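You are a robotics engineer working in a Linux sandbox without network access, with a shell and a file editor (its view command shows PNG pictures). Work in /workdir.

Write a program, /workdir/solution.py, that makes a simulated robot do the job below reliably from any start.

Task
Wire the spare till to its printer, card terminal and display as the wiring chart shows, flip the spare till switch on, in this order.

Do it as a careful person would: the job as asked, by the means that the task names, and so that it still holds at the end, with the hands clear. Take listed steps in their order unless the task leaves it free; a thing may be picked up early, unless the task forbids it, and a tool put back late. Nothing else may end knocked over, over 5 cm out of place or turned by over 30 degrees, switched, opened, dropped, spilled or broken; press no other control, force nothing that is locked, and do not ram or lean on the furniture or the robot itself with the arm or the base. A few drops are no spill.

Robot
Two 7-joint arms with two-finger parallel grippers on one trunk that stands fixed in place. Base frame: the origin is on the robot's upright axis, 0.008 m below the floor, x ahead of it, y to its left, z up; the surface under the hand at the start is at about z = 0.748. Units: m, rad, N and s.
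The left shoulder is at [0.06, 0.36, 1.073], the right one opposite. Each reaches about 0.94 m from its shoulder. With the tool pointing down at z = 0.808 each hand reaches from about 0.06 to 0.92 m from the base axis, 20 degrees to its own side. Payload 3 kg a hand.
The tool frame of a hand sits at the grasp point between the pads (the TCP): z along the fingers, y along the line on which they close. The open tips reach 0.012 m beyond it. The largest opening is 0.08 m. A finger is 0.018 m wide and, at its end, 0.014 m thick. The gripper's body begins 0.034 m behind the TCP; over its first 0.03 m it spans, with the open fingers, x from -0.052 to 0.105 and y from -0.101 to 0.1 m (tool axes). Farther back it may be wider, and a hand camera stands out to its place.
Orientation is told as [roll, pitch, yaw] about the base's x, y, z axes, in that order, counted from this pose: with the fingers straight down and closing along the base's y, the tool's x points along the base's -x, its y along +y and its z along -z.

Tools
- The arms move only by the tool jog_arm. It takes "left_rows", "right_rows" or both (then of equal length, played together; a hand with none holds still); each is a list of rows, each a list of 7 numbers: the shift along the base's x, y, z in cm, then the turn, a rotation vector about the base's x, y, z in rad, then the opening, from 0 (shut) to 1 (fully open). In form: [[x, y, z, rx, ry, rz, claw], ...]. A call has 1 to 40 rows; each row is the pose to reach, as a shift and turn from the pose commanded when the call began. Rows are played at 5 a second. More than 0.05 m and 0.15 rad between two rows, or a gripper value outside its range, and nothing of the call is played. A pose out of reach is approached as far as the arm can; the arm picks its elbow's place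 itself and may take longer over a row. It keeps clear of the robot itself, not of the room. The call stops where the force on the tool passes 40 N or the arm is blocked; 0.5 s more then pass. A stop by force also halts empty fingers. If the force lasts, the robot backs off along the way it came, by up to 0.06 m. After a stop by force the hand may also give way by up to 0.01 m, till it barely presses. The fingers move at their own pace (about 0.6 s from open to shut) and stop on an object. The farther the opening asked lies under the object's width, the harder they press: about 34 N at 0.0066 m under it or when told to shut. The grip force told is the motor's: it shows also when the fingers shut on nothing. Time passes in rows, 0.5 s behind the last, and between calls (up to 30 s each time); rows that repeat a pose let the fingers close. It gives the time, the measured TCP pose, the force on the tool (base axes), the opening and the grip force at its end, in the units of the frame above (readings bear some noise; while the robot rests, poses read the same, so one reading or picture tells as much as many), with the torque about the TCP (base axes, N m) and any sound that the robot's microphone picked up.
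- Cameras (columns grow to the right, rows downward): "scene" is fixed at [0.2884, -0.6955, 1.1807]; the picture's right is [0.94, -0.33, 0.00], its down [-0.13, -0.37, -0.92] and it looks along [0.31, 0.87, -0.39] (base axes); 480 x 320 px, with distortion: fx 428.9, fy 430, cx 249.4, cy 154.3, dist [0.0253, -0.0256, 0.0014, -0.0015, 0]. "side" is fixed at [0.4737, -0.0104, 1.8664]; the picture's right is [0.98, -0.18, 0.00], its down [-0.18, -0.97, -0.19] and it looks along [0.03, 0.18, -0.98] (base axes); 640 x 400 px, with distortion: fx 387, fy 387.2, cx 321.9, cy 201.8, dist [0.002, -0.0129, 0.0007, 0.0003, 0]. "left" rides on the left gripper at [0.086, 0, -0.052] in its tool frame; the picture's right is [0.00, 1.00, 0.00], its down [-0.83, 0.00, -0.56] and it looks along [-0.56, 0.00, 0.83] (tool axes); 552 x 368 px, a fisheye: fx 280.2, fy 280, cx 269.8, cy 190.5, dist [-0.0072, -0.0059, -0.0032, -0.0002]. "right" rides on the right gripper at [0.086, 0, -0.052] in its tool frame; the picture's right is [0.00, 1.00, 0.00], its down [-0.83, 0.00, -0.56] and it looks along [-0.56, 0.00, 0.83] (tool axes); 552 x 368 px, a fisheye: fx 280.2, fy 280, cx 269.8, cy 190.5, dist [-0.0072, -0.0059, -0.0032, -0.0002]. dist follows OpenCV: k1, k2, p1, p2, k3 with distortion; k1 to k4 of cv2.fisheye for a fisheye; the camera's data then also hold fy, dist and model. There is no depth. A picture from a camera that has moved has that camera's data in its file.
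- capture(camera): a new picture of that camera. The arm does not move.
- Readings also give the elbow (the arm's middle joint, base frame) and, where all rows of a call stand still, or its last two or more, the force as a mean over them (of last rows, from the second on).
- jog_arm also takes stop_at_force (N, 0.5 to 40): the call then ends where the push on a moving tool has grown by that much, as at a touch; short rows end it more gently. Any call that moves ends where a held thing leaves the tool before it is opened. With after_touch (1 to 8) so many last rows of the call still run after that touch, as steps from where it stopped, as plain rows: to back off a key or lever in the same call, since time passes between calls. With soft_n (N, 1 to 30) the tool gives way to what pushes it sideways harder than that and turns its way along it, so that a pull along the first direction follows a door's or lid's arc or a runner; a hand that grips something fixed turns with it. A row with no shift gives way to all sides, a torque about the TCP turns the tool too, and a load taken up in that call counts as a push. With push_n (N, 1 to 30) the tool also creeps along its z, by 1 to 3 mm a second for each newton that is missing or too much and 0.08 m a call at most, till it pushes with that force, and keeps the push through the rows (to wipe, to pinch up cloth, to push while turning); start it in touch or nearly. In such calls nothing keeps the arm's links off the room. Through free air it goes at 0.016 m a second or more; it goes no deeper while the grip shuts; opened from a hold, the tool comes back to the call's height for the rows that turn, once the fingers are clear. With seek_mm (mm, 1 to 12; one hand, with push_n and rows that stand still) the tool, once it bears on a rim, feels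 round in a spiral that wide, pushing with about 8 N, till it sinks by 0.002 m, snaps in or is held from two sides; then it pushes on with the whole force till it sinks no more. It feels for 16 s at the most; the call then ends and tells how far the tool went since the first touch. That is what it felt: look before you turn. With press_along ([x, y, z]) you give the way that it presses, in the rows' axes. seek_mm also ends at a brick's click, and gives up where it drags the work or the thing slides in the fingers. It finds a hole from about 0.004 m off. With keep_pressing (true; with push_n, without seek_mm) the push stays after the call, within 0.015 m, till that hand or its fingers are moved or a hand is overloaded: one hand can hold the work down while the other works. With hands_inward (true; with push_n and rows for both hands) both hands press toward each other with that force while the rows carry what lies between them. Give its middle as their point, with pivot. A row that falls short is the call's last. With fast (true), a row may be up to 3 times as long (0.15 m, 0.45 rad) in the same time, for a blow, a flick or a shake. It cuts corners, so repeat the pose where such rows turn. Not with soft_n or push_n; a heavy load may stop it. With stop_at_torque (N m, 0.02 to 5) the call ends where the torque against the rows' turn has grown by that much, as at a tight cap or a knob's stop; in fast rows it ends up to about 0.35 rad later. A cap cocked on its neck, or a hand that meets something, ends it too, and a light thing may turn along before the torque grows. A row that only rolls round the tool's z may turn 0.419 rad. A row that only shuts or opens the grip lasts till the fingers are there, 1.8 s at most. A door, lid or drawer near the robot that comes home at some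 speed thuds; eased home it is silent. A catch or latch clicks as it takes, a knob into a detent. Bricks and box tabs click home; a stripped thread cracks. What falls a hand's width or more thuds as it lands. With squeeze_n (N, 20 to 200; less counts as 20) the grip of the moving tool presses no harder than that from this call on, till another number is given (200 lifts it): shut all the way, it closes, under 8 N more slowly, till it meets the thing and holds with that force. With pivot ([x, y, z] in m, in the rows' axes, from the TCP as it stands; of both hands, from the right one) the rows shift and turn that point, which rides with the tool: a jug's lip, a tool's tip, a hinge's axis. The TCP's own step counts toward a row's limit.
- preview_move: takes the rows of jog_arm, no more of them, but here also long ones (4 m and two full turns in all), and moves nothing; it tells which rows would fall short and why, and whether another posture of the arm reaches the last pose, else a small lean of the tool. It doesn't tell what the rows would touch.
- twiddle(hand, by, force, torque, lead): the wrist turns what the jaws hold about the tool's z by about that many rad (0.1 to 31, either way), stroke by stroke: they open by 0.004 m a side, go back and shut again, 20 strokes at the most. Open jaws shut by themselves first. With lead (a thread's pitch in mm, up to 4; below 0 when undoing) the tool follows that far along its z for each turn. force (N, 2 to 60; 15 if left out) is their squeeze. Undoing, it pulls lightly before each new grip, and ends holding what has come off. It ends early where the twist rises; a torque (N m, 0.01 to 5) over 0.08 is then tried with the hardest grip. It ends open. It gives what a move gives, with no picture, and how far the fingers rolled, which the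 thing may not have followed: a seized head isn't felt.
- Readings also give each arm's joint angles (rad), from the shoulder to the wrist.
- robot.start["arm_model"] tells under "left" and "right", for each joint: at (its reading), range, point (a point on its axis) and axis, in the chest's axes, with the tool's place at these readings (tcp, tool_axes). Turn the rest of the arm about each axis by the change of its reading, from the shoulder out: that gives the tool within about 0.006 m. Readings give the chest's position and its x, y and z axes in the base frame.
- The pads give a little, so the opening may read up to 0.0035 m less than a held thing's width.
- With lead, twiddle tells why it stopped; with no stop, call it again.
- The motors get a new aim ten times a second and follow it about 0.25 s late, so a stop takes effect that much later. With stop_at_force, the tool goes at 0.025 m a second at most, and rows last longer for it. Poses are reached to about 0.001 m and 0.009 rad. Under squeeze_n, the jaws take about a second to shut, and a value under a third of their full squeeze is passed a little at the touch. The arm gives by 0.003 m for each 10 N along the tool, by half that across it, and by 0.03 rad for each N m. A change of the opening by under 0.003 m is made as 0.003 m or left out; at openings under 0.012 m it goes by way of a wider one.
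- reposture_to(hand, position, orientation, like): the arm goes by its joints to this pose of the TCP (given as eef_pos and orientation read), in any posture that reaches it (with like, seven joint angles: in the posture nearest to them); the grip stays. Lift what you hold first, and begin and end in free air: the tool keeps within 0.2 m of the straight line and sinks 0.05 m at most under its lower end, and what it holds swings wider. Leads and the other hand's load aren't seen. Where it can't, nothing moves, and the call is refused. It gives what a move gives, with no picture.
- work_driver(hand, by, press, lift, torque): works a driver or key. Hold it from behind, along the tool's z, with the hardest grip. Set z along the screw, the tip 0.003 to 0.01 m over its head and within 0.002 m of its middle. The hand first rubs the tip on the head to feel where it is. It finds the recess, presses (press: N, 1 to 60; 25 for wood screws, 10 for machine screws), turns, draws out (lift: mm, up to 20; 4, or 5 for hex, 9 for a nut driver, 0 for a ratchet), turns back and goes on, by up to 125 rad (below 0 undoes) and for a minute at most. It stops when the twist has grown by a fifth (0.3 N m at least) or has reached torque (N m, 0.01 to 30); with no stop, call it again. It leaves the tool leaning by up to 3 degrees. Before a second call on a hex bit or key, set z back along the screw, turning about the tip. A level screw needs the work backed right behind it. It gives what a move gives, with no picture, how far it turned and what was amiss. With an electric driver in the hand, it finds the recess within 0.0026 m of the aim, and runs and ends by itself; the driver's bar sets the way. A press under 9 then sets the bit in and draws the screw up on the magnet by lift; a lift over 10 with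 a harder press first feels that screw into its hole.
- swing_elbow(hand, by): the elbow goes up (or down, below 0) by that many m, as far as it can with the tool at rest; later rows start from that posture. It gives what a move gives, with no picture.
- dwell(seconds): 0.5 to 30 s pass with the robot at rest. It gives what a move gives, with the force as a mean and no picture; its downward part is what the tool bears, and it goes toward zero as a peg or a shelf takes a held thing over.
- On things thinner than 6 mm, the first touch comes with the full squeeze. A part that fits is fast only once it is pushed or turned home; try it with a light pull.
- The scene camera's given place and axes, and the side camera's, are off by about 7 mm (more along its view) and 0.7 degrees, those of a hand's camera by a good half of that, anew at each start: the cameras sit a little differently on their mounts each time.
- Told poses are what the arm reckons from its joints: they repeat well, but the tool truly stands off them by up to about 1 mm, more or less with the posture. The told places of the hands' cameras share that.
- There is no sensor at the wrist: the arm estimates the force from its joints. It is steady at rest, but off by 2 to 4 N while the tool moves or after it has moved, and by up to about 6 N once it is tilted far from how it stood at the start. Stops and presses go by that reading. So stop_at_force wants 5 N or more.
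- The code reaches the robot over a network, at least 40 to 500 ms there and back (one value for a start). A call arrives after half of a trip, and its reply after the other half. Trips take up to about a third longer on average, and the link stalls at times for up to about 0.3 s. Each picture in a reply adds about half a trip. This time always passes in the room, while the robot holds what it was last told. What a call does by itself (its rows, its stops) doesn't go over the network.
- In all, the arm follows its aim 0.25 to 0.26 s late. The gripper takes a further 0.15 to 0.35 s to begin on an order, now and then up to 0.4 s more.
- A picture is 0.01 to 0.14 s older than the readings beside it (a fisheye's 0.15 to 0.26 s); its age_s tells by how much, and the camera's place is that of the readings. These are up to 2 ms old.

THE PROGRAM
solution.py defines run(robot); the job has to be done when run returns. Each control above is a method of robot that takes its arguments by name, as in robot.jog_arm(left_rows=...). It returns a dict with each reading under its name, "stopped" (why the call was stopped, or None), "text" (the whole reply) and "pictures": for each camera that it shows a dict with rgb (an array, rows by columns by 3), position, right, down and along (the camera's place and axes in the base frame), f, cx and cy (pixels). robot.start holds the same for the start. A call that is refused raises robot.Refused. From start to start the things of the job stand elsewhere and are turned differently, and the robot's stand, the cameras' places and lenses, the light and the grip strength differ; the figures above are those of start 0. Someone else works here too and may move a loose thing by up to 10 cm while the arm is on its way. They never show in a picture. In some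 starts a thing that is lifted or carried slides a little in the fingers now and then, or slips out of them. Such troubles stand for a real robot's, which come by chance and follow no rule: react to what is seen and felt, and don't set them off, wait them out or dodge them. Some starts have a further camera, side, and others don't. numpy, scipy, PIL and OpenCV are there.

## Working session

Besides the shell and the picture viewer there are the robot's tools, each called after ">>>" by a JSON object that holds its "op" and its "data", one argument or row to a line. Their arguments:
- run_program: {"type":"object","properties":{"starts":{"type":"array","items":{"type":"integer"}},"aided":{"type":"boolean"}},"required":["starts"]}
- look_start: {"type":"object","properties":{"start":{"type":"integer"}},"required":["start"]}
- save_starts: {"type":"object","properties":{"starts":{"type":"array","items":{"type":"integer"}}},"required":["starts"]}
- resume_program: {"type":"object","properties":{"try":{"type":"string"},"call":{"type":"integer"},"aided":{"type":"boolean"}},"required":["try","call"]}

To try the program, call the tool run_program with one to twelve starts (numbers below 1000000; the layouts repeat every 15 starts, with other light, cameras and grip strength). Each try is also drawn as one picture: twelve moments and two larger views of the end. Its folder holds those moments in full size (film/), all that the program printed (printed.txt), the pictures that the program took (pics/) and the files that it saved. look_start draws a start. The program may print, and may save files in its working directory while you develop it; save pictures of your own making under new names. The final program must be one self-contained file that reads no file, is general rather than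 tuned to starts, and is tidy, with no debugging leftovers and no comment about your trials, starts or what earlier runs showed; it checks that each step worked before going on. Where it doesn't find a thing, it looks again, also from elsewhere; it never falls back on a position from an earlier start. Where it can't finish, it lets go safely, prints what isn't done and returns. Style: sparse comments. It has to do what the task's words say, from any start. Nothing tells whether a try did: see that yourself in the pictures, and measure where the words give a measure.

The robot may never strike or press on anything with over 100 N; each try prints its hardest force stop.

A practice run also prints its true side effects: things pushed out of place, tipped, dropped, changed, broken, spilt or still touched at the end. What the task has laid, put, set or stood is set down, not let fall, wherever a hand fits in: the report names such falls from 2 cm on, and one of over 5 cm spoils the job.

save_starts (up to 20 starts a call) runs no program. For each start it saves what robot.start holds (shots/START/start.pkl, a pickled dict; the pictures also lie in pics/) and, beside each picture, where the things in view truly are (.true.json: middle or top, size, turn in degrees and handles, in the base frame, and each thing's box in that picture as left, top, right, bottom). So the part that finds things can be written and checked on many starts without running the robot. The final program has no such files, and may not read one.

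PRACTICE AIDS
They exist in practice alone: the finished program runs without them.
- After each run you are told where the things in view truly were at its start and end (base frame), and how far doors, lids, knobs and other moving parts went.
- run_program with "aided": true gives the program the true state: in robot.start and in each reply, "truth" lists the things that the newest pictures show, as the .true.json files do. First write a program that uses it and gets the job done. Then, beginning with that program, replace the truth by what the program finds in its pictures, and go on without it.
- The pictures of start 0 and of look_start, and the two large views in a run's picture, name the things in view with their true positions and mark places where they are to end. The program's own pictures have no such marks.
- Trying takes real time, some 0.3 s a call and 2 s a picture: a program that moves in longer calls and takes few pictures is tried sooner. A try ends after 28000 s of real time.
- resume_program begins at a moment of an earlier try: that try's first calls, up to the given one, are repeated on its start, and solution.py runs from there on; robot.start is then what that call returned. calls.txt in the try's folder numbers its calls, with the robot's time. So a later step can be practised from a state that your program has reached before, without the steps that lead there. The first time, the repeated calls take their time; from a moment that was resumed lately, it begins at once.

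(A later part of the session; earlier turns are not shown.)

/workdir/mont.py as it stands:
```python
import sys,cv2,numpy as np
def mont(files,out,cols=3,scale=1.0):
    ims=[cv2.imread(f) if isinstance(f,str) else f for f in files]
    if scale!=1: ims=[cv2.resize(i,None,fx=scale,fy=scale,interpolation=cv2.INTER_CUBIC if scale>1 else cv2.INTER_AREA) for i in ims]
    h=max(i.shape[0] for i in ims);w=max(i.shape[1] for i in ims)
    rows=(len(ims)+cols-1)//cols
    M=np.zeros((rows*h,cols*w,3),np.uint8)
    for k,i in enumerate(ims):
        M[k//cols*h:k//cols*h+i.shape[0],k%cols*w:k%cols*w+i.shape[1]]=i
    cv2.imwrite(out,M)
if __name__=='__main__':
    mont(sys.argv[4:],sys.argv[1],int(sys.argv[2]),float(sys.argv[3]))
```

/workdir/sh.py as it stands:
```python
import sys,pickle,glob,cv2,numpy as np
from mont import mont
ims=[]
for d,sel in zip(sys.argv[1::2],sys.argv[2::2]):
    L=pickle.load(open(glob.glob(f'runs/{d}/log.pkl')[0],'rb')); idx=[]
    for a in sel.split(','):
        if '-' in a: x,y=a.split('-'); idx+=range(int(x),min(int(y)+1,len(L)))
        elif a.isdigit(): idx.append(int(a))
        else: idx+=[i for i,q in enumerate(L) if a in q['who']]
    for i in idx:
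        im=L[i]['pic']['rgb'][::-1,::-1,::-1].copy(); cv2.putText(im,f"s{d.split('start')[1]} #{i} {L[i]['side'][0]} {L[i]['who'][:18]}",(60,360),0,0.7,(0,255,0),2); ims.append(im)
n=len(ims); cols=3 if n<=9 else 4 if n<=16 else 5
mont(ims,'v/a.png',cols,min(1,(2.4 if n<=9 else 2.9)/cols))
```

>>> {"op": "run_program", "data": {
  "starts": [203,207,209,210,211,212,213,214,215,218,222,226],
  "aided": true
}}

```text
start 203: the program ran to its end; ended at 998 s after 593 calls; force stops 0; side effects: none; picture: runs/014_start203/film.png
truly, at the start (base frame, m): blue lead middle [0.481, 0.247, 0.744]; blue plug middle [0.568, 0.389, 0.746], turned -75.0 degrees; blue plug middle [0.627, 0.167, 0.746], turned -75.0 degrees; yellow lead middle [0.534, 0.132, 0.743]; yellow plug middle [0.678, 0.218, 0.747], turned -102.0 degrees; yellow plug middle [0.629, -0.006, 0.747], turned -102.0 degrees; red lead middle [0.493, -0.212, 0.743]; red plug middle [0.538, -0.051, 0.747], turned -59.0 degrees; red plug middle [0.655, -0.249, 0.747], turned -59.0 degrees; spare till switch middle [0.808, 0.012, 0.803], turned to -12.0 degrees (shut -12.0, open 12.0)
truly, at the end (base frame, m): blue lead middle [0.628, 0.279, 0.757]; blue plug middle [0.752, 0.385, 0.777], turned -92.0 degrees; blue plug middle [0.743, 0.165, 0.777], turned -92.0 degrees; yellow lead middle [0.613, -0.02, 0.756]; yellow plug middle [0.741, 0.065, 0.777], turned -92.0 degrees; yellow plug middle [0.733, -0.115, 0.777], turned -92.0 degrees; red lead middle [0.618, -0.116, 0.756]; red plug middle [0.737, 0.015, 0.777], turned -92.0 degrees; red plug middle [0.725, -0.255, 0.777], turned -92.0 degrees; spare till switch middle [0.81, 0.012, 0.803], turned to 12.0 degrees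 (shut -12.0, open 12.0)
truly, parts that move: spare till switch turns from -12 (shut) to 12 (open) degrees: -12 at the start, -12 to 12 on the way, 12 at the end
Attempt 1: the plug has slipped out of the fingers [call 50 pic 19]
Attempt 1: the plug has slipped out of the fingers [call 138 pic 40]
Attempt 1: the plug has slipped out of the fingers [call 193 pic 52]
Attempt 1: the plug has slipped out of the fingers [call 294 pic 79]
Attempt 1: the yellow plug sits badly in the fingers [call 335 pic 88]
Attempt 1: the plug has slipped out of the fingers [call 382 pic 101]
Attempt 1: the red plug sits badly in the fingers [call 539 pic 135]
The till is wired and switched on. [call 593 pic 152]
s:B1>361 !carry s:B2>182 s:Y2>-230 s:Y1>-50 c:B2 !half p:B2 s:B2>56 c:B1 !carry c:B2 c:B1 s:R1>-100 c:Y2 !half p:Y2 c:Y1 c:Y1 c:R2 !before s:R2>-366 c:R2 c:R1 !pull p:B1 p:B2 p:Y1 p:Y2 p:R2 c:R1 c:R1 calls 593 pics 152 real 1277

start 207: the program ran to its end; ended at 748 s after 474 calls; force stops 0; side effects: none; picture: runs/014_start207/film.png
truly, at the start (base frame, m): blue lead middle [0.433, 0.223, 0.732]; blue plug middle [0.557, 0.332, 0.742], turned -92.0 degrees; blue plug middle [0.55, 0.103, 0.742], turned -95.0 degrees; yellow lead middle [0.538, 0.125, 0.738]; yellow plug middle [0.691, 0.194, 0.743], turned -109.0 degrees; yellow plug middle [0.616, -0.023, 0.743], turned -109.0 degrees; red lead middle [0.503, -0.138, 0.738]; red plug middle [0.658, -0.076, 0.742], turned -112.0 degrees; red plug middle [0.572, -0.29, 0.742], turned -112.0 degrees; spare till switch middle [0.804, -0.065, 0.799], turned to -12.0 degrees (shut -12.0, open 12.0)
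truly, at the end (base frame, m): blue lead middle [0.624, 0.201, 0.751]; blue plug middle [0.748, 0.308, 0.772], turned -92.0 degrees; blue plug middle [0.739, 0.088, 0.772], turned -93.0 degrees; yellow lead middle [0.608, -0.095, 0.751]; yellow plug middle [0.736, -0.011, 0.772], turned -93.0 degrees; yellow plug middle [0.728, -0.191, 0.772], turned -92.0 degrees; red lead middle [0.613, -0.189, 0.751]; red plug middle [0.732, -0.061, 0.772], turned -93.0 degrees; red plug middle [0.72, -0.331, 0.772], turned -93.0 degrees; spare till switch middle [0.805, -0.065, 0.799], turned to 12.0 degrees (shut -12.0, open 12.0)
truly, parts that move: spare till switch turns from -12 (shut) to 12 (open) degrees: -12 at the start, -12 to 12 on the way, 12 at the end
Attempt 1: the plug has slipped out of the fingers [call 93 pic 29]
Attempt 1: the plug has slipped out of the fingers [call 159 pic 44]
Attempt 1: the plug has slipped out of the fingers [call 217 pic 60]
Attempt 1: the plug has slipped out of the fingers [call 267 pic 73]
Attempt 1: the plug has slipped out of the fingers [call 308 pic 84]
Attempt 1: the plug has slipped out of the fingers [call 360 pic 99]
Attempt 1: the plug has slipped out of the fingers [call 410 pic 112]
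The till is wired and switched on. [call 474 pic 128]
s:B1>414 s:B2>233 s:Y2>-216 !carry s:Y2>-216 s:Y1>-50 c:B2 !carry c:B2 c:B1 !before c:B1 c:Y2 !half p:Y2 c:Y1 !before c:Y1 c:R2 !before s:R2>-370 c:R1 !half p:R1 c:R2 calls 474 pics 128 real 1045

start 209: the program ran to its end; ended at 572 s after 409 calls; force stops 0; side effects: none; picture: runs/014_start209/film.png
truly, at the start (base frame, m): blue lead middle [0.534, 0.273, 0.734]; blue plug middle [0.612, 0.419, 0.737], turned -72.0 degrees; blue plug middle [0.684, 0.201, 0.737], turned -72.0 degrees; yellow lead middle [0.566, -0.11, 0.734]; yellow plug middle [0.674, 0.018, 0.738], turned -83.0 degrees; yellow plug middle [0.701, -0.21, 0.738], turned -83.0 degrees; red lead middle [0.532, -0.194, 0.735]; red plug middle [0.664, -0.091, 0.737], turned -94.0 degrees; red plug middle [0.641, -0.32, 0.737], turned -96.0 degrees; spare till switch middle [0.812, -0.094, 0.794], turned to -12.0 degrees (shut -12.0, open 12.0)
truly, at the end (base frame, m): blue lead middle [0.63, 0.17, 0.747]; blue plug middle [0.754, 0.278, 0.767], turned -92.0 degrees; blue plug middle [0.746, 0.059, 0.767], turned -92.0 degrees; yellow lead middle [0.616, -0.128, 0.745]; yellow plug middle [0.744, -0.041, 0.767], turned -92.0 degrees; yellow plug middle [0.738, -0.221, 0.767], turned -92.0 degrees; red lead middle [0.622, -0.22, 0.748]; red plug middle [0.74, -0.091, 0.767], turned -92.0 degrees; red plug middle [0.73, -0.361, 0.768], turned -92.0 degrees; spare till switch middle [0.813, -0.094, 0.794], turned to 12.0 degrees (shut -12.0, open 12.0)
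truly, parts that move: spare till switch turns from -12 (shut) to 12 (open) degrees: -12 at the start, -12 to 12 on the way, 12 at the end
Attempt 1: the plug has slipped out of the fingers [call 53 pic 21]
Attempt 1: the plug has slipped out of the fingers [call 101 pic 32]
Attempt 1: the plug has slipped out of the fingers [call 192 pic 55]
Attempt 1: the plug has slipped out of the fingers [call 229 pic 64]
Attempt 1: the plug has slipped out of the fingers [call 281 pic 79]
Attempt 2: the plug has slipped out of the fingers [call 303 pic 84]
Attempt 3: the plug has slipped out of the fingers [call 326 pic 90]
The till is wired and switched on. [call 409 pic 112]
c:B2 !before s:B2>53 c:B1 !before s:B1>263 c:B2 c:B1 c:Y2 !half p:Y2 c:Y1 !before c:Y1 c:R2 !before s:R2>-367 !carry c:R1 !carry c:R1 c:R2 calls 409 pics 112 real 786

start 210: the program ran to its end; ended at 924 s after 587 calls; force stops 0; side effects: none; picture: runs/014_start210/film.png
truly, at the start (base frame, m): blue lead middle [0.406, 0.452, 0.733]; blue plug middle [0.533, 0.559, 0.738], turned -94.0 degrees; blue plug middle [0.518, 0.33, 0.738], turned -94.0 degrees; yellow lead middle [0.51, 0.141, 0.735]; yellow plug middle [0.595, 0.286, 0.739], turned -74.0 degrees; yellow plug middle [0.66, 0.065, 0.739], turned -74.0 degrees; red lead middle [0.542, -0.153, 0.735]; red plug middle [0.663, -0.039, 0.738], turned -90.0 degrees; red plug middle [0.661, -0.269, 0.738], turned -90.0 degrees; spare till switch middle [0.806, 0.092, 0.795], turned to -12.0 degrees (shut -12.0, open 12.0)
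truly, at the end (base frame, m): blue lead middle [0.588, 0.329, 0.748]; blue plug middle [0.695, 0.453, 0.768], turned -84.0 degrees; blue plug middle [0.718, 0.234, 0.768], turned -84.0 degrees; yellow lead middle [0.616, 0.034, 0.746]; yellow plug middle [0.731, 0.135, 0.768], turned -84.0 degrees; yellow plug middle [0.75, -0.044, 0.768], turned -84.0 degrees; red lead middle [0.635, -0.063, 0.748]; red plug middle [0.734, 0.085, 0.768], turned -84.0 degrees; red plug middle [0.763, -0.183, 0.768], turned -84.0 degrees; spare till switch middle [0.807, 0.093, 0.795], turned to 12.0 degrees (shut -12.0, open 12.0)
truly, parts that move: spare till switch turns from -12 (shut) to 12 (open) degrees: -12 at the start, -12 to 12 on the way, 12 at the end
Attempt 1: the plug has slipped out of the fingers [call 50 pic 19]
Attempt 1: the plug has slipped out of the fingers [call 95 pic 30]
Attempt 1: the plug has slipped out of the fingers [call 142 pic 41]
Attempt 2: the blue plug has moved [call 168 pic 49]
Attempt 3: the plug has slipped out of the fingers [call 198 pic 57]
Attempt 1: the plug has slipped out of the fingers [call 267 pic 75]
Attempt 1: the plug has slipped out of the fingers [call 324 pic 91]
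Attempt 1: the plug has slipped out of the fingers [call 369 pic 102]
Attempt 1: the plug has slipped out of the fingers [call 404 pic 110]
Attempt 2: the plug has slipped out of the fingers [call 428 pic 115]
Attempt 1: the plug has slipped out of the fingers [call 504 pic 134]
Attempt 2: the red plug sits badly in the fingers [call 530 pic 141]
The till is wired and switched on. [call 587 pic 158]
s:Y2>-230 !carry s:Y1>-50 c:B2 !before s:B2>49 c:B1 !half p:B1 s:B1>282 p:B1 s:B1>283 c:B2 c:B1 s:R1>-100 !carry s:R1>-100 c:Y2 !half p:Y2 c:Y1 !half p:Y1 c:R2 !before s:R2>-371 !carry s:R2>-369 c:R2 c:R1 !before c:R1 c:R1 calls 587 pics 158 real 1181

start 211: the program ran to its end; ended at 736 s after 432 calls; force stops 0; side effects: none; picture: runs/014_start211/film.png
truly, at the start (base frame, m): blue lead middle [0.52, 0.316, 0.749]; blue plug middle [0.618, 0.449, 0.752], turned -81.0 degrees; blue plug middle [0.66, 0.223, 0.752], turned -83.0 degrees; yellow lead middle [0.562, 0.251, 0.75]; yellow plug middle [0.679, 0.366, 0.753], turned -87.0 degrees; yellow plug middle [0.691, 0.137, 0.753], turned -92.0 degrees; red lead middle [0.595, -0.22, 0.749]; red plug middle [0.7, -0.091, 0.752], turned -83.0 degrees; red plug middle [0.729, -0.319, 0.752], turned -83.0 degrees; spare till switch middle [0.808, 0.056, 0.809], turned to -12.0 degrees (shut -12.0, open 12.0)
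truly, at the end (base frame, m): blue lead middle [0.599, 0.304, 0.762]; blue plug middle [0.711, 0.42, 0.782], turned -86.0 degrees; blue plug middle [0.726, 0.2, 0.782], turned -86.0 degrees; yellow lead middle [0.616, 0.008, 0.761]; yellow plug middle [0.735, 0.101, 0.782], turned -86.0 degrees; yellow plug middle [0.747, -0.079, 0.782], turned -86.0 degrees; red lead middle [0.631, -0.09, 0.762]; red plug middle [0.736, 0.051, 0.782], turned -86.0 degrees; red plug middle [0.754, -0.219, 0.782], turned -86.0 degrees; spare till switch middle [0.809, 0.056, 0.809], turned to 12.0 degrees (shut -12.0, open 12.0)
truly, parts that move: spare till switch turns from -12 (shut) to 12 (open) degrees: -12 at the start, -12 to 12 on the way, 12 at the end
Attempt 1: the plug has slipped out of the fingers [call 99 pic 31]
Attempt 2: the plug has slipped out of the fingers [call 121 pic 36]
Attempt 3: the plug has slipped out of the fingers [call 144 pic 42]
Attempt 1: the plug has slipped out of the fingers [call 236 pic 66]
Attempt 1: the plug has slipped out of the fingers [call 320 pic 90]
Attempt 2: the plug has slipped out of the fingers [call 342 pic 95]
Attempt 3: the plug has slipped out of the fingers [call 370 pic 103]
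The till is wired and switched on. [call 432 pic 119]
s:Y2>-151 s:Y1>-40 c:B2 !before s:B2>53 !carry c:B1 !carry c:B1 c:B2 s:R1>-100 c:Y2 !carry c:Y2 c:Y1 c:R2 !before s:R2>-370 !carry c:R1 !half p:R1 c:R2 calls 432 pics 119 real 961

start 212: the program ran to its end; ended at 783 s after 421 calls; force stops 0; side effects: none; picture: runs/014_start212/film.png
truly, at the start (base frame, m): blue lead middle [0.59, 0.382, 0.733]; blue plug middle [0.706, 0.501, 0.737], turned -88.0 degrees; blue plug middle [0.715, 0.271, 0.737], turned -88.0 degrees; yellow lead middle [0.532, 0.143, 0.733]; yellow plug middle [0.681, 0.221, 0.738], turned -105.0 degrees; yellow plug middle [0.619, 0.0, 0.738], turned -105.0 degrees; red lead middle [0.575, -0.212, 0.733]; red plug middle [0.681, -0.084, 0.737], turned -83.0 degrees; red plug middle [0.708, -0.312, 0.737], turned -83.0 degrees; spare till switch middle [0.824, -0.03, 0.794], turned to -12.0 degrees (shut -12.0, open 12.0)
truly, at the end (base frame, m): blue lead middle [0.629, 0.226, 0.746]; blue plug middle [0.747, 0.339, 0.767], turned -89.0 degrees; blue plug middle [0.75, 0.119, 0.767], turned -89.0 degrees; yellow lead middle [0.63, -0.072, 0.746]; yellow plug middle [0.753, 0.02, 0.767], turned -89.0 degrees; yellow plug middle [0.756, -0.16, 0.767], turned -89.0 degrees; red lead middle [0.64, -0.168, 0.745]; red plug middle [0.752, -0.03, 0.767], turned -89.0 degrees; red plug middle [0.755, -0.3, 0.767], turned -89.0 degrees; spare till switch middle [0.825, -0.03, 0.794], turned to 12.0 degrees (shut -12.0, open 12.0)
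truly, parts that move: spare till switch turns from -12 (shut) to 12 (open) degrees: -12 at the start, -12 to 12 on the way, 12 at the end
Attempt 1: the plug has slipped out of the fingers [call 73 pic 24]
Attempt 2: the plug has slipped out of the fingers [call 101 pic 32]
Attempt 1: the plug has slipped out of the fingers [call 154 pic 47]
Attempt 1: the plug has slipped out of the fingers [call 246 pic 71]
Attempt 1: the plug has slipped out of the fingers [call 298 pic 86]
Attempt 2: the plug has slipped out of the fingers [call 325 pic 93]
Attempt 3: the plug has slipped out of the fingers [call 353 pic 101]
The till is wired and switched on. [call 421 pic 118]
s:Y2>-217 s:Y1>-50 !carry c:B2 !before s:B2>50 c:B1 !before c:B2 c:B1 c:Y2 c:Y1 !carry c:Y1 c:R1 !before s:R1>-103 !carry c:R2 !half p:R2 c:R1 calls 421 pics 118 real 975

start 213: the program ran to its end; ended at 748 s after 490 calls; force stops 0; side effects: none; picture: runs/014_start213/film.png
truly, at the start (base frame, m): blue lead middle [0.62, 0.372, 0.751]; blue plug middle [0.766, 0.451, 0.754], turned -105.0 degrees; blue plug middle [0.705, 0.229, 0.754], turned -105.0 degrees; yellow lead middle [0.566, 0.027, 0.751]; yellow plug middle [0.68, 0.15, 0.755], turned -86.0 degrees; yellow plug middle [0.695, -0.079, 0.755], turned -86.0 degrees; red lead middle [0.437, -0.165, 0.746]; red plug middle [0.592, -0.106, 0.754], turned -113.0 degrees; red plug middle [0.502, -0.318, 0.754], turned -113.0 degrees; spare till switch middle [0.817, -0.126, 0.811], turned to -12.0 degrees (shut -12.0, open 12.0)
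truly, at the end (base frame, m): blue lead middle [0.621, 0.129, 0.763]; blue plug middle [0.74, 0.243, 0.784], turned -89.0 degrees; blue plug middle [0.743, 0.023, 0.784], turned -89.0 degrees; yellow lead middle [0.622, -0.177, 0.762]; yellow plug middle [0.746, -0.077, 0.784], turned -89.0 degrees; yellow plug middle [0.748, -0.257, 0.784], turned -89.0 degrees; red lead middle [0.604, -0.18, 0.753]; red plug middle [0.624, -0.301, 0.757], turned 150.0 degrees; red plug middle [0.68, -0.156, 0.755], turned -66.0 degrees; spare till switch middle [0.817, -0.126, 0.811], turned to -12.0 degrees (shut -12.0, open 12.0)
truly, parts that move: spare till switch turns from -12 (shut) to 12 (open) degrees: -12 at the start, -12 to -12 on the way, -12 at the end
Attempt 1: the plug has slipped out of the fingers [call 55 pic 21]
Attempt 1: the plug has slipped out of the fingers [call 103 pic 33]
Attempt 1: the plug has slipped out of the fingers [call 147 pic 43]
Attempt 1: the plug has slipped out of the fingers [call 192 pic 55]
Attempt 1: the plug has slipped out of the fingers [call 261 pic 73]
Attempt 1: the plug has slipped out of the fingers [call 330 pic 90]
Attempt 1: the plug lies where the hand can't grip it [call 389 pic 108]
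Attempt 2: the plug lies where the hand can't grip it [call 398 pic 112]
Attempt 3: the plug lies where the hand can't grip it [call 407 pic 116]
Attempt 4: the plug lies where the hand can't grip it [call 416 pic 120]
Attempt 5: the plug lies where the hand can't grip it [call 425 pic 124]
Attempt 6: the plug lies where the hand can't grip it [call 434 pic 128]
Attempt 7: the plug lies where the hand can't grip it [call 443 pic 132]
Attempt 8: the plug lies where the hand can't grip it [call 452 pic 136]
Attempt 9: the plug lies where the hand can't grip it [call 461 pic 140]
Attempt 10: the plug lies where the hand can't grip it [call 470 pic 144]
Attempt 11: the plug lies where the hand can't grip it [call 479 pic 148]
Attempt 12: the plug lies where the hand can't grip it [call 488 pic 152]
Stopped: a step failed again and again [call 489 pic 152]
Not done: the display is not wired; the till is not switched on [call 490 pic 152]
s:Y2>-191 !carry s:Y1>-7 s:B1>395 !carry s:B1>394 c:B2 !carry c:B2 c:B1 !carry c:B1 s:R1>-100 c:Y2 !before s:Y2>-349 s:R1>-100 c:Y1 !before c:Y1 c:Y2 c:R2 c:R2 c:R2 c:R2 c:R2 c:R2 c:R2 c:R2 c:R2 c:R2 c:R2 c:R2 calls 490 pics 152 real 1043

start 214: the program ran to its end; ended at 662 s after 444 calls; force stops 0; side effects: none; picture: runs/014_start214/film.png
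truly, at the start (base frame, m): blue lead middle [0.567, 0.443, 0.737]; blue plug middle [0.72, 0.509, 0.74], turned -111.0 degrees; blue plug middle [0.64, 0.293, 0.74], turned -110.0 degrees; yellow lead middle [0.518, -0.019, 0.737]; yellow plug middle [0.632, 0.063, 0.741], turned -91.0 degrees; yellow plug middle [0.629, -0.167, 0.741], turned -91.0 degrees; red lead middle [0.415, -0.211, 0.733]; red plug middle [0.466, -0.053, 0.74], turned -61.0 degrees; red plug middle [0.576, -0.255, 0.74], turned -61.0 degrees; spare till switch middle [0.797, -0.042, 0.797], turned to -12.0 degrees (shut -12.0, open 12.0)
truly, at the end (base frame, m): blue lead middle [0.624, 0.233, 0.75]; blue plug middle [0.751, 0.332, 0.77], turned -94.0 degrees; blue plug middle [0.735, 0.112, 0.77], turned -94.0 degrees; yellow lead middle [0.61, -0.038, 0.749]; yellow plug middle [0.73, 0.013, 0.77], turned -94.0 degrees; yellow plug middle [0.718, -0.167, 0.77], turned -94.0 degrees; red lead middle [0.603, -0.165, 0.749]; red plug middle [0.725, -0.037, 0.77], turned -94.0 degrees; red plug middle [0.706, -0.306, 0.77], turned -94.0 degrees; spare till switch middle [0.798, -0.042, 0.797], turned to 12.0 degrees (shut -12.0, open 12.0)
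truly, parts that move: spare till switch turns from -12 (shut) to 12 (open) degrees: -12 at the start, -12 to 12 on the way, 12 at the end
Attempt 1: the plug has slipped out of the fingers [call 49 pic 19]
Attempt 2: the plug has slipped out of the fingers [call 76 pic 27]
Attempt 1: the plug has slipped out of the fingers [call 166 pic 50]
Attempt 2: the plug has slipped out of the fingers [call 189 pic 56]
Attempt 1: the plug has slipped out of the fingers [call 264 pic 76]
Attempt 1: the red plug sits badly in the fingers [call 390 pic 102]
The till is wired and switched on. [call 444 pic 117]
c:B2 !carry c:B1 !carry c:B1 c:B2 s:R1>-100 c:Y2 !carry c:Y1 !carry c:Y2 c:Y1 c:R2 !half p:R2 c:R1 !pull p:B1 p:B2 p:Y1 p:Y2 p:R2 c:R1 c:R1 calls 444 pics 117 real 890

start 215: the program ran to its end; ended at 989 s after 617 calls; force stops 0; side effects: none; picture: runs/014_start215/film.png
truly, at the start (base frame, m): blue lead middle [0.452, 0.2, 0.741]; blue plug middle [0.598, 0.266, 0.743], turned -111.0 degrees; blue plug middle [0.532, 0.047, 0.743], turned -112.0 degrees; yellow lead middle [0.499, 0.046, 0.74]; yellow plug middle [0.639, 0.139, 0.744], turned -100.0 degrees; yellow plug middle [0.6, -0.087, 0.744], turned -100.0 degrees; red lead middle [0.515, -0.373, 0.74]; red plug middle [0.55, -0.21, 0.743], turned -56.0 degrees; red plug middle [0.679, -0.4, 0.743], turned -56.0 degrees; spare till switch middle [0.791, -0.089, 0.8], turned to -12.0 degrees (shut -12.0, open 12.0)
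truly, at the end (base frame, m): blue lead middle [0.591, 0.162, 0.752]; blue plug middle [0.707, 0.278, 0.773], turned -88.0 degrees; blue plug middle [0.714, 0.058, 0.773], turned -88.0 degrees; yellow lead middle [0.597, -0.131, 0.751]; yellow plug middle [0.719, -0.041, 0.773], turned -88.0 degrees; yellow plug middle [0.725, -0.221, 0.773], turned -88.0 degrees; red lead middle [0.609, -0.228, 0.753]; red plug middle [0.719, -0.091, 0.773], turned -88.0 degrees; red plug middle [0.727, -0.362, 0.773], turned -88.0 degrees; spare till switch middle [0.792, -0.089, 0.8], turned to 12.0 degrees (shut -12.0, open 12.0)
truly, parts that move: spare till switch turns from -12 (shut) to 12 (open) degrees: -12 at the start, -12 to 12 on the way, 12 at the end
Attempt 1: the plug has slipped out of the fingers [call 93 pic 29]
Attempt 1: the plug has slipped out of the fingers [call 138 pic 39]
Attempt 1: the plug has slipped out of the fingers [call 187 pic 52]
Attempt 1: the plug has slipped out of the fingers [call 232 pic 63]
Attempt 1: something is under the fingers [call 296 pic 82]
Attempt 1: the plug has slipped out of the fingers [call 460 pic 123]
Attempt 2: the plug has slipped out of the fingers [call 482 pic 128]
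Attempt 3: the plug has slipped out of the fingers [call 513 pic 138]
The till is wired and switched on. [call 617 pic 165]
s:B1>393 s:B2>213 s:Y2>-230 !carry s:Y2>-230 s:Y1>-50 !carry s:Y1>-50 c:B2 !before s:B2>42 c:B1 !carry c:B2 c:B1 s:R1>-100 s:R1>-100 c:Y2 !pull p:B1 p:B2 s:Y2>-230 c:Y2 c:Y1 c:R2 !before s:R2>-370 !carry c:R1 !before s:R1>-99 c:R1 c:R2 calls 617 pics 165 real 1291

start 218: the program ran to its end; ended at 453 s after 286 calls; force stops 0; side effects: none; picture: runs/014_start218/film.png
truly, at the start (base frame, m): blue lead middle [0.481, 0.247, 0.742]; blue plug middle [0.568, 0.389, 0.745], turned -75.0 degrees; blue plug middle [0.627, 0.167, 0.745], turned -75.0 degrees; yellow lead middle [0.534, 0.132, 0.742]; yellow plug middle [0.678, 0.218, 0.746], turned -102.0 degrees; yellow plug middle [0.629, -0.006, 0.746], turned -102.0 degrees; red lead middle [0.493, -0.212, 0.742]; red plug middle [0.538, -0.051, 0.745], turned -59.0 degrees; red plug middle [0.655, -0.249, 0.745], turned -59.0 degrees; spare till switch middle [0.808, 0.012, 0.802], turned to -12.0 degrees (shut -12.0, open 12.0)
truly, at the end (base frame, m): blue lead middle [0.531, 0.306, 0.743]; blue plug middle [0.651, 0.437, 0.745], turned -78.0 degrees; blue plug middle [0.649, 0.215, 0.757], turned -75.0 degrees; yellow lead middle [0.568, 0.084, 0.742]; yellow plug middle [0.678, 0.219, 0.746], turned -97.0 degrees; yellow plug middle [0.677, -0.092, 0.746], turned -118.0 degrees; red lead middle [0.493, -0.212, 0.742]; red plug middle [0.538, -0.051, 0.745], turned -59.0 degrees; red plug middle [0.655, -0.249, 0.745], turned -59.0 degrees; spare till switch middle [0.808, 0.012, 0.802], turned to -12.0 degrees (shut -12.0, open 12.0)
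truly, parts that move: spare till switch turns from -12 (shut) to 12 (open) degrees: -12 at the start, -12 to -12 on the way, -12 at the end
Attempt 1: the plug has slipped out of the fingers [call 50 pic 19]
Attempt 2: the plug has slipped out of the fingers [call 78 pic 27]
Attempt 3: the plug has slipped out of the fingers [call 112 pic 38]
Attempt 4: the yellow plug is not where it was seen [call 132 pic 47]
Attempt 5: the yellow plug is not where it was seen [call 151 pic 56]
Attempt 6: the yellow plug is not where it was seen [call 170 pic 65]
Attempt 7: the yellow plug is not where it was seen [call 189 pic 74]
Attempt 8: the yellow plug is not where it was seen [call 208 pic 83]
Attempt 9: the yellow plug is not where it was seen [call 227 pic 92]
Attempt 10: the yellow plug is not where it was seen [call 246 pic 101]
Attempt 11: the yellow plug is not where it was seen [call 265 pic 110]
Attempt 12: the yellow plug is not where it was seen [call 284 pic 119]
Stopped: a step failed again and again [call 285 pic 119]
Not done: the printer is not wired; the card terminal is not wired; the display is not wired; the till is not switched on [call 286 pic 119]
s:B1>361 !carry s:B2>181 !carry s:Y2>-230 !carry s:Y1>-50 s:Y1>-50 s:Y1>-50 s:Y1>-50 s:Y1>-50 s:Y1>-50 s:Y1>-50 s:Y1>-50 s:Y1>-50 calls 286 pics 119 real 555

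start 222: the program ran to its end; ended at 968 s after 563 calls; force stops 0; side effects: none; picture: runs/014_start222/film.png
truly, at the start (base frame, m): blue lead middle [0.433, 0.223, 0.737]; blue plug middle [0.557, 0.332, 0.747], turned -92.0 degrees; blue plug middle [0.55, 0.103, 0.747], turned -95.0 degrees; yellow lead middle [0.538, 0.125, 0.744]; yellow plug middle [0.691, 0.194, 0.748], turned -109.0 degrees; yellow plug middle [0.616, -0.023, 0.748], turned -109.0 degrees; red lead middle [0.503, -0.138, 0.744]; red plug middle [0.658, -0.077, 0.747], turned -112.0 degrees; red plug middle [0.572, -0.29, 0.747], turned -112.0 degrees; spare till switch middle [0.804, -0.065, 0.804], turned to -12.0 degrees (shut -12.0, open 12.0)
truly, at the end (base frame, m): blue lead middle [0.624, 0.206, 0.757]; blue plug middle [0.748, 0.308, 0.777], turned -93.0 degrees; blue plug middle [0.739, 0.088, 0.777], turned -93.0 degrees; yellow lead middle [0.608, -0.097, 0.756]; yellow plug middle [0.736, -0.012, 0.777], turned -93.0 degrees; yellow plug middle [0.728, -0.192, 0.777], turned -93.0 degrees; red lead middle [0.613, -0.193, 0.756]; red plug middle [0.732, -0.062, 0.777], turned -93.0 degrees; red plug middle [0.72, -0.331, 0.777], turned -93.0 degrees; spare till switch middle [0.805, -0.065, 0.804], turned to 12.0 degrees (shut -12.0, open 12.0)
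truly, parts that move: spare till switch turns from -12 (shut) to 12 (open) degrees: -12 at the start, -12 to 12 on the way, 12 at the end
Attempt 1: the plug has slipped out of the fingers [call 69 pic 23]
Attempt 1: the plug has slipped out of the fingers [call 143 pic 42]
Attempt 2: the blue plug has moved [call 170 pic 50]
Attempt 3: the blue plug has moved [call 196 pic 58]
Attempt 4: the blue plug has moved [call 221 pic 66]
Attempt 5: the plug has slipped out of the fingers [call 256 pic 75]
Attempt 1: the plug has slipped out of the fingers [call 382 pic 106]
Attempt 1: the plug has slipped out of the fingers [call 435 pic 118]
Attempt 1: the plug has slipped out of the fingers [call 484 pic 132]
Attempt 2: the red plug sits badly in the fingers [call 510 pic 139]
The till is wired and switched on. [call 563 pic 154]
s:B1>414 s:B2>234 !carry s:Y2>-216 s:Y1>-50 c:B2 !half p:B2 s:B2>56 p:B2 s:B2>56 p:B2 s:B2>57 p:B2 c:B1 !carry c:B1 c:B2 c:Y2 !pull p:B1 p:B2 c:Y1 !half p:Y1 c:Y2 c:R2 !carry c:R2 c:R1 !before c:R1 c:R1 calls 563 pics 154 real 1222

start 226: the program ran to its end; ended at 716 s after 455 calls; force stops 0; side effects: none; picture: runs/014_start226/film.png
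truly, at the start (base frame, m): blue lead middle [0.52, 0.316, 0.74]; blue plug middle [0.618, 0.449, 0.743], turned -81.0 degrees; blue plug middle [0.66, 0.223, 0.743], turned -83.0 degrees; yellow lead middle [0.562, 0.251, 0.741]; yellow plug middle [0.679, 0.366, 0.744], turned -87.0 degrees; yellow plug middle [0.691, 0.137, 0.744], turned -92.0 degrees; red lead middle [0.595, -0.22, 0.74]; red plug middle [0.7, -0.091, 0.743], turned -83.0 degrees; red plug middle [0.729, -0.319, 0.743], turned -83.0 degrees; spare till switch middle [0.808, 0.056, 0.8], turned to -12.0 degrees (shut -12.0, open 12.0)
truly, at the end (base frame, m): blue lead middle [0.599, 0.3, 0.752]; blue plug middle [0.711, 0.42, 0.773], turned -86.0 degrees; blue plug middle [0.726, 0.2, 0.773], turned -86.0 degrees; yellow lead middle [0.616, 0.007, 0.751]; yellow plug middle [0.735, 0.101, 0.773], turned -86.0 degrees; yellow plug middle [0.747, -0.079, 0.773], turned -86.0 degrees; red lead middle [0.631, -0.093, 0.753]; red plug middle [0.736, 0.051, 0.773], turned -86.0 degrees; red plug middle [0.754, -0.218, 0.773], turned -86.0 degrees; spare till switch middle [0.809, 0.056, 0.8], turned to 12.0 degrees (shut -12.0, open 12.0)
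truly, parts that move: spare till switch turns from -12 (shut) to 12 (open) degrees: -12 at the start, -12 to 12 on the way, 12 at the end
Attempt 1: the plug has slipped out of the fingers [call 73 pic 25]
Attempt 1: the plug has slipped out of the fingers [call 142 pic 41]
Attempt 1: the plug has slipped out of the fingers [call 178 pic 50]
Attempt 1: the plug has slipped out of the fingers [call 223 pic 61]
Attempt 2: something is under the fingers [call 245 pic 68]
Attempt 1: the plug has slipped out of the fingers [call 306 pic 86]
Attempt 1: the plug has slipped out of the fingers [call 359 pic 99]
Attempt 1: the plug has slipped out of the fingers [call 414 pic 115]
The till is wired and switched on. [call 455 pic 125]
s:Y2>-150 s:Y1>-41 !carry s:Y2>-230 s:Y1>-50 c:B2 !half p:B2 c:B1 !before c:B1 s:R1>-100 !carry c:Y2 c:Y2 c:Y1 !before c:Y1 c:R2 !carry c:R2 c:R1 !half p:R1 calls 455 pics 125 real 956
```

```bash
cd /workdir; grep -v match_plug runs/014_start222/trace.txt | grep -A75 -m1 "FAULT half" | cut -c1-260 | sed 's/_faulty<//'; python3 sh.py 014_start222 42-45,47 014_start213 106,107 014_start218 45,46
```

```text
FAULT half
 141 t262 l insert<connect [-26.8  50.   44.7] [ -0.3 -14.1   0.5] e - w 34.2 f [ 0.5  1.2 -0.4] 
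 142 t263 l insert<connect [-31.1  49.6  60.5] [ -0.3 -14.2   0.4] e 0.8 w 34.2 f [ 1.4  0.2 -0.7] 
 143 t265 l insert<connect [-31.1  49.6  60.3] [ -0.3 -14.1   0.4] e - w 0.0 f [ 1.5  0.5 -1. ] 
!!! Attempt 1: the plug has slipped out of the fingers
 144 t267 l let_go<persist [-31.1  49.5  60.3] [ -0.3 -14.1   0.4] e - w 13.9 f [ 1.5  0.5 -1.1] 
 145 t269 l let_go<persist [-30.4  48.9 105.1] [ -0.4 -14.1   0.4] e 0.9 w 13.9 f [ 0.7  0.2 -1.2] 
 146 t271 l travel<look [-24.9 270.4  85.3] [ -0.2 -14.2   0.5] e 0.5 w 79.6 f [ 1.   1.2 -0.2] 
 147 PIC 42 look<measure_gap<secure
    fit_plug blue 0.00 [0. 0. 0.] [0. 0. 0.] ERR [ -48.6 -136.9   30.3] -40 tilt 90
 148 t274 l travel<look [-24.8  50.   85.4] [ -0.2 -14.1   0.1] e 0.4 w 79.6 f [-0.1  1.  -0.5] 
 149 PIC 43 look<measure_gap<secure
    fit_plug blue 1.00 [-2.8  4.6 -0.2] [  0.1   0.1 -11.1] ERR [-0.6 -1.4  0.1] 0 tilt 90
===== p:B2 {'yellow': ['[-69.3 -48.4   6.5] [  0.   0. -12.]', '[ -66.4 -216.5    6.5] [ 0.  0. -8.]'], 'blue': ['[-67.2 414.7   5.5] [ 0.  0. 12.]', '[-90.9 201.4   5.5] [0. 0. 4.]']}
 150 t276 l travel<press_home [-25.9  50.   85.7] [  0.1 -14.3  -0. ] e 1.2 w 29.2 f [ 0.9  1.  -0.3] 
 151 t278 l feel<press_home [-26.7  50.2  44.7] [  0.1 -14.3   0. ] e 0.8 w 29.2 f [0.6 0.7 0.7] 
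 152 t280 l settle<press_home [-26.5  50.1  45.1] [  0.1 -14.3  -0.1] e 0.5 w 29.2 f [0.6 0.6 0.6] 
 153 t281 l press_home<g [-26.5  50.   45. ] [  0.1 -14.3  -0.1] e - w 16.0 f [0.7 0.4 0.6] 
 154 t285 l press_home<g [-18.6  50.   41.7] [  0.5 -13.1  -0.2] e 12.4 w 16.0 f [-2.4  1.2  1.9] ['stopped in row 11 (left hand): the force on the tool changed by as much as was asked; the commanded pose now l']
 155 t286 l release<press_home [-17.6  49.2  41.6] [  0.4 -13.1  -0.2] e - w 28.9 f [-0.1 -0.1 -0.4] 
 156 t288 l feel<release [-26.9  48.9  57.4] [  0.5 -13.2  -0.2] e 0.8 w 28.9 f [ 1.5  1.1 -2. ] 
 157 t290 l feel<release [-67.1  48.5  85. ] [  0.4 -13.2  -0.2] e 0.4 w 28.9 f [ 1.6  0.6 -0.6] 
 158 t292 l travel<look [-24.8  50.4  84.4] [  0.2 -14.3  -0.2] e 0.7 w 80.1 f [ 0.8  0.7 -0.5] 
 159 PIC 44 look<measure_gap<secure
    fit_plug blue 0.92 [-1.1  0.6 -8.4] [ 0.2 -5.9 -1.6] ERR [ 0.7 -1.3  1.9] -0 tilt 112
 160 t295 l travel<look [-240.1  -70.3  250.1] [-0.1 -0.1  0.1] e 0.3 w 80.1 f [ 0.2  1.4 -0.2] 
 161 PIC 45 look<locate<in_the_way
===== s:B2>56 {'yellow': ['[-69.1 -49.    6.5] [  0.   0. -12.]', '[ -66.2 -217.     6.5] [ 0.  0. -8.]'], 'blue': ['[-68.8 407.9   5.5] [ 0.  0. 44.]', '[-6.5 59.2  5.5] [0. 0. 8.]']}
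 162 t299 l travel<look [-16.1  58.3  84.2] [ -0.1 -14.3   7.9] e 1.0 w 80.1 f [0.9 1.1 0.7] 
 163 PIC 46 look<pick_up<shift
    plan_grip cost 0.20 [-11.    0.    9.5] [  0.  -14.3  -0. ] open 31.0
 164 t302 l travel<look [-44.3   3.6  85.3] [  0.  -14.4  -4.2] e 0.6 w 80.1 f [ 2.2  1.5 -1.5] 
 165 PIC 47 look<pick_up<shift
 166 t304 l travel<look [  2.4 100.   84.7] [ -0.1 -14.4  -4. ] e 0.3 w 80.1 f [ 0.1  0.2 -0.6] 
 167 PIC 48 look<pick_up<shift
    plan_grip cost 0.20 [-11.    0.    9.5] [  0.  -14.3  -0. ] open 31.0
 168 t307 l travel<pick_up [-22.4  51.5  85.1] [ -0.1 -14.4  -3.9] e 0.4 w 31.3 f [ 0.9  2.  -0.5] 
 169 t308 l pick_up<shift [-21.7  51.7  57.8] [ -0.1 -14.4  -3.9] e 0.4 w 31.3 f [1.  0.1 1. ] 
 170 PIC 49 pick_up<shift<g
!!! Attempt 2: the blue plug has moved
 171 t311 l let_go<persist [-21.8  50.9 105. ] [ -0.1 -14.4  -3.9] e 0.8 w 31.3 f [-0.1  1.8 -0.3] 
 172 t313 l travel<look [-25.2 270.5  84.8] [  0.1 -14.4  -0.3] e 0.5 w 79.6 f [ 0.6  0.7 -0.3] 
 173 PIC 50 look<measure_gap<secure
    fit_plug blue 0.00 [0. 0. 0.] [0. 0. 0.] ERR [ -48.6 -136.9   30.3] -40 tilt 90
 174 t316 l travel<look [-25.   50.   85.3] [  0.1 -14.3   0. ] e 0.3 w 79.6 f [ 0.8  1.1 -0.2] 
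 175 PIC 51 look<measure_gap<secure
    fit_plug blue 0.93 [-1.2  0.3 -8.2] [ 0.2 -3.9 -1.6] ERR [ 0.7 -1.7  2.1] -0 tilt 112
===== p:B2 {'yellow': ['[-69.1 -49.    6.5] [  0.   0. -12.]', '[ -66.2 -217.     6.5] [ 0.  0. -8.]'], 'blue': ['[-68.8 407.9   5.5] [ 0.  0. 44.]', '[-6.5 59.2  5.5] [0. 0. 8.]']}
 176 t319 l travel<press_home [-25.1  49.8  85.2] [  0.1 -14.3   0. ] e 0.3 w 29.2 f [ 0.8  0.9 -0.3] 
 177 t321 l feel<press_home [-25.2  49.8  44.9] [  0.1 -14.2   0. ] e 0.6 w 29.2 f [0.9 1.1 0.3] 
 178 t322 l settle<press_home [-25.2  49.8  45.2] [  0.1 -14.3   0. ] e 0.3 w 29.2 f [1.  1.1 0.2] 
 179 t324 l press_home<g [-25.2  49.9  45.2] [  0.1 -14.3   0. ] e - w 0.0 f [0.9 1.1 0.2] 
 180 t327 l press_home<g [-11.   49.7  48.2] [  0.1 -14.   -0. ] e 5.0 w 0.0 f [-16.7   4.3   9.4] 
 181 t329 l release<press_home [-11.1  49.8  48.7] [  0.1 -14.   -0. ] e - w 29.1 f [0.1 1.1 0.2] 
 182 t331 l feel<release [-17.2  49.9  62.2] [  0.1 -14.   -0. ] e 4.6 w 29.1 f [ 0.5  1.  -0.9] 
 183 t334 l feel<release [-57.1  50.2  84.5] [  0.1 -14.2  -0. ] e 0.6 w 29.1 f [ 1.   1.  -0.5] 
 184 t336 l travel<look [-24.7  50.8  84.7] [ -0.1 -14.3  -0.1] e 0.9 w 80.1 f [0.6 0.2 0.2] 
 185 PIC 52 look<measure_gap<secure
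    fit_plug blue 0.84 [-2.2  1.9 -8.4] [ 0.4 -4.2 -5.8] ERR [-0.1 -2.1  1.9] 2 tilt 114
 186 t339 l travel<look [-240.3  -69.8  249.7] [-0.2 -0.3  0.2] e 0.5 w 80.1 f [1.2 0.5 1.1] 
 187 PIC 53 look<locate<in_the_way
===== s:B2>56 {'yellow': ['[-68.9 -48.3   6.5] [  0.   0. -12.]', '[ -66.3 -216.9    6.5] [ 0.  0. -8.]'], 'blue': ['[-69.4 407.    5.5] [ 0.  0. 44.]', '[-7.2 60.6  5.5] [0. 0. 4.]']}
 188 t343 l travel<look [-17.3  59.9  84.7] [  0.  -14.6   4. ] e 0.3 w 80.1 f [ 1.1 -0.4  0.2] 
 189 PIC 54 look<pick_up<shift
    plan_grip cost 0.75 [-27.    0.    9.5] [  0.  -14.3  -0. ] open 31.0
 190 t345 l travel<look [-48.6   7.   85.4] [  0.3 -14.3  -8.1] e 0.5 w 80.1 f [ 1.   1.  -0.9] 
 191 PIC 55 look<pick_up<shift
 192 t348 l travel<look [  5.3 100.3  85.3] [ -0.2 -14.5  -8.1] e 0.6 w 80.1 f [ 1.5  1.1 -0.2] 
 193 PIC 56 look<pick_up<shift
    plan_grip cost 0.75 [-27.    0.    9.5] [  0.  -14.3  -0. ] open 31.0
 194 t350 l travel<pick_up [-39.   55.5  85. ] [  0.1 -14.3  -8.2] e 0.3 w 31.5 f [0.5 1.4 0.4] 
 195 t352 l pick_up<shift [-39.3  56.   57.9] [  0.1 -14.3  -8.2] e 0.5 w 31.5 f [0.7 1.3 0.5] 
 196 PIC 57 pick_up<shift<g
!!! Attempt 3: the blue plug has moved
 197 t354 l let_go<persist [-39.4  55.  105.5] [  0.1 -14.3  -8.2] e 1.1 w 31.5 f [1.2 0.6 0. ] 
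 198 t356 l travel<look [-25.3 270.3  84.8] [ -0.2 -14.4   0.2] e 0.4 w 80.1 f [ 0.8  0.1 -0.4] 
```

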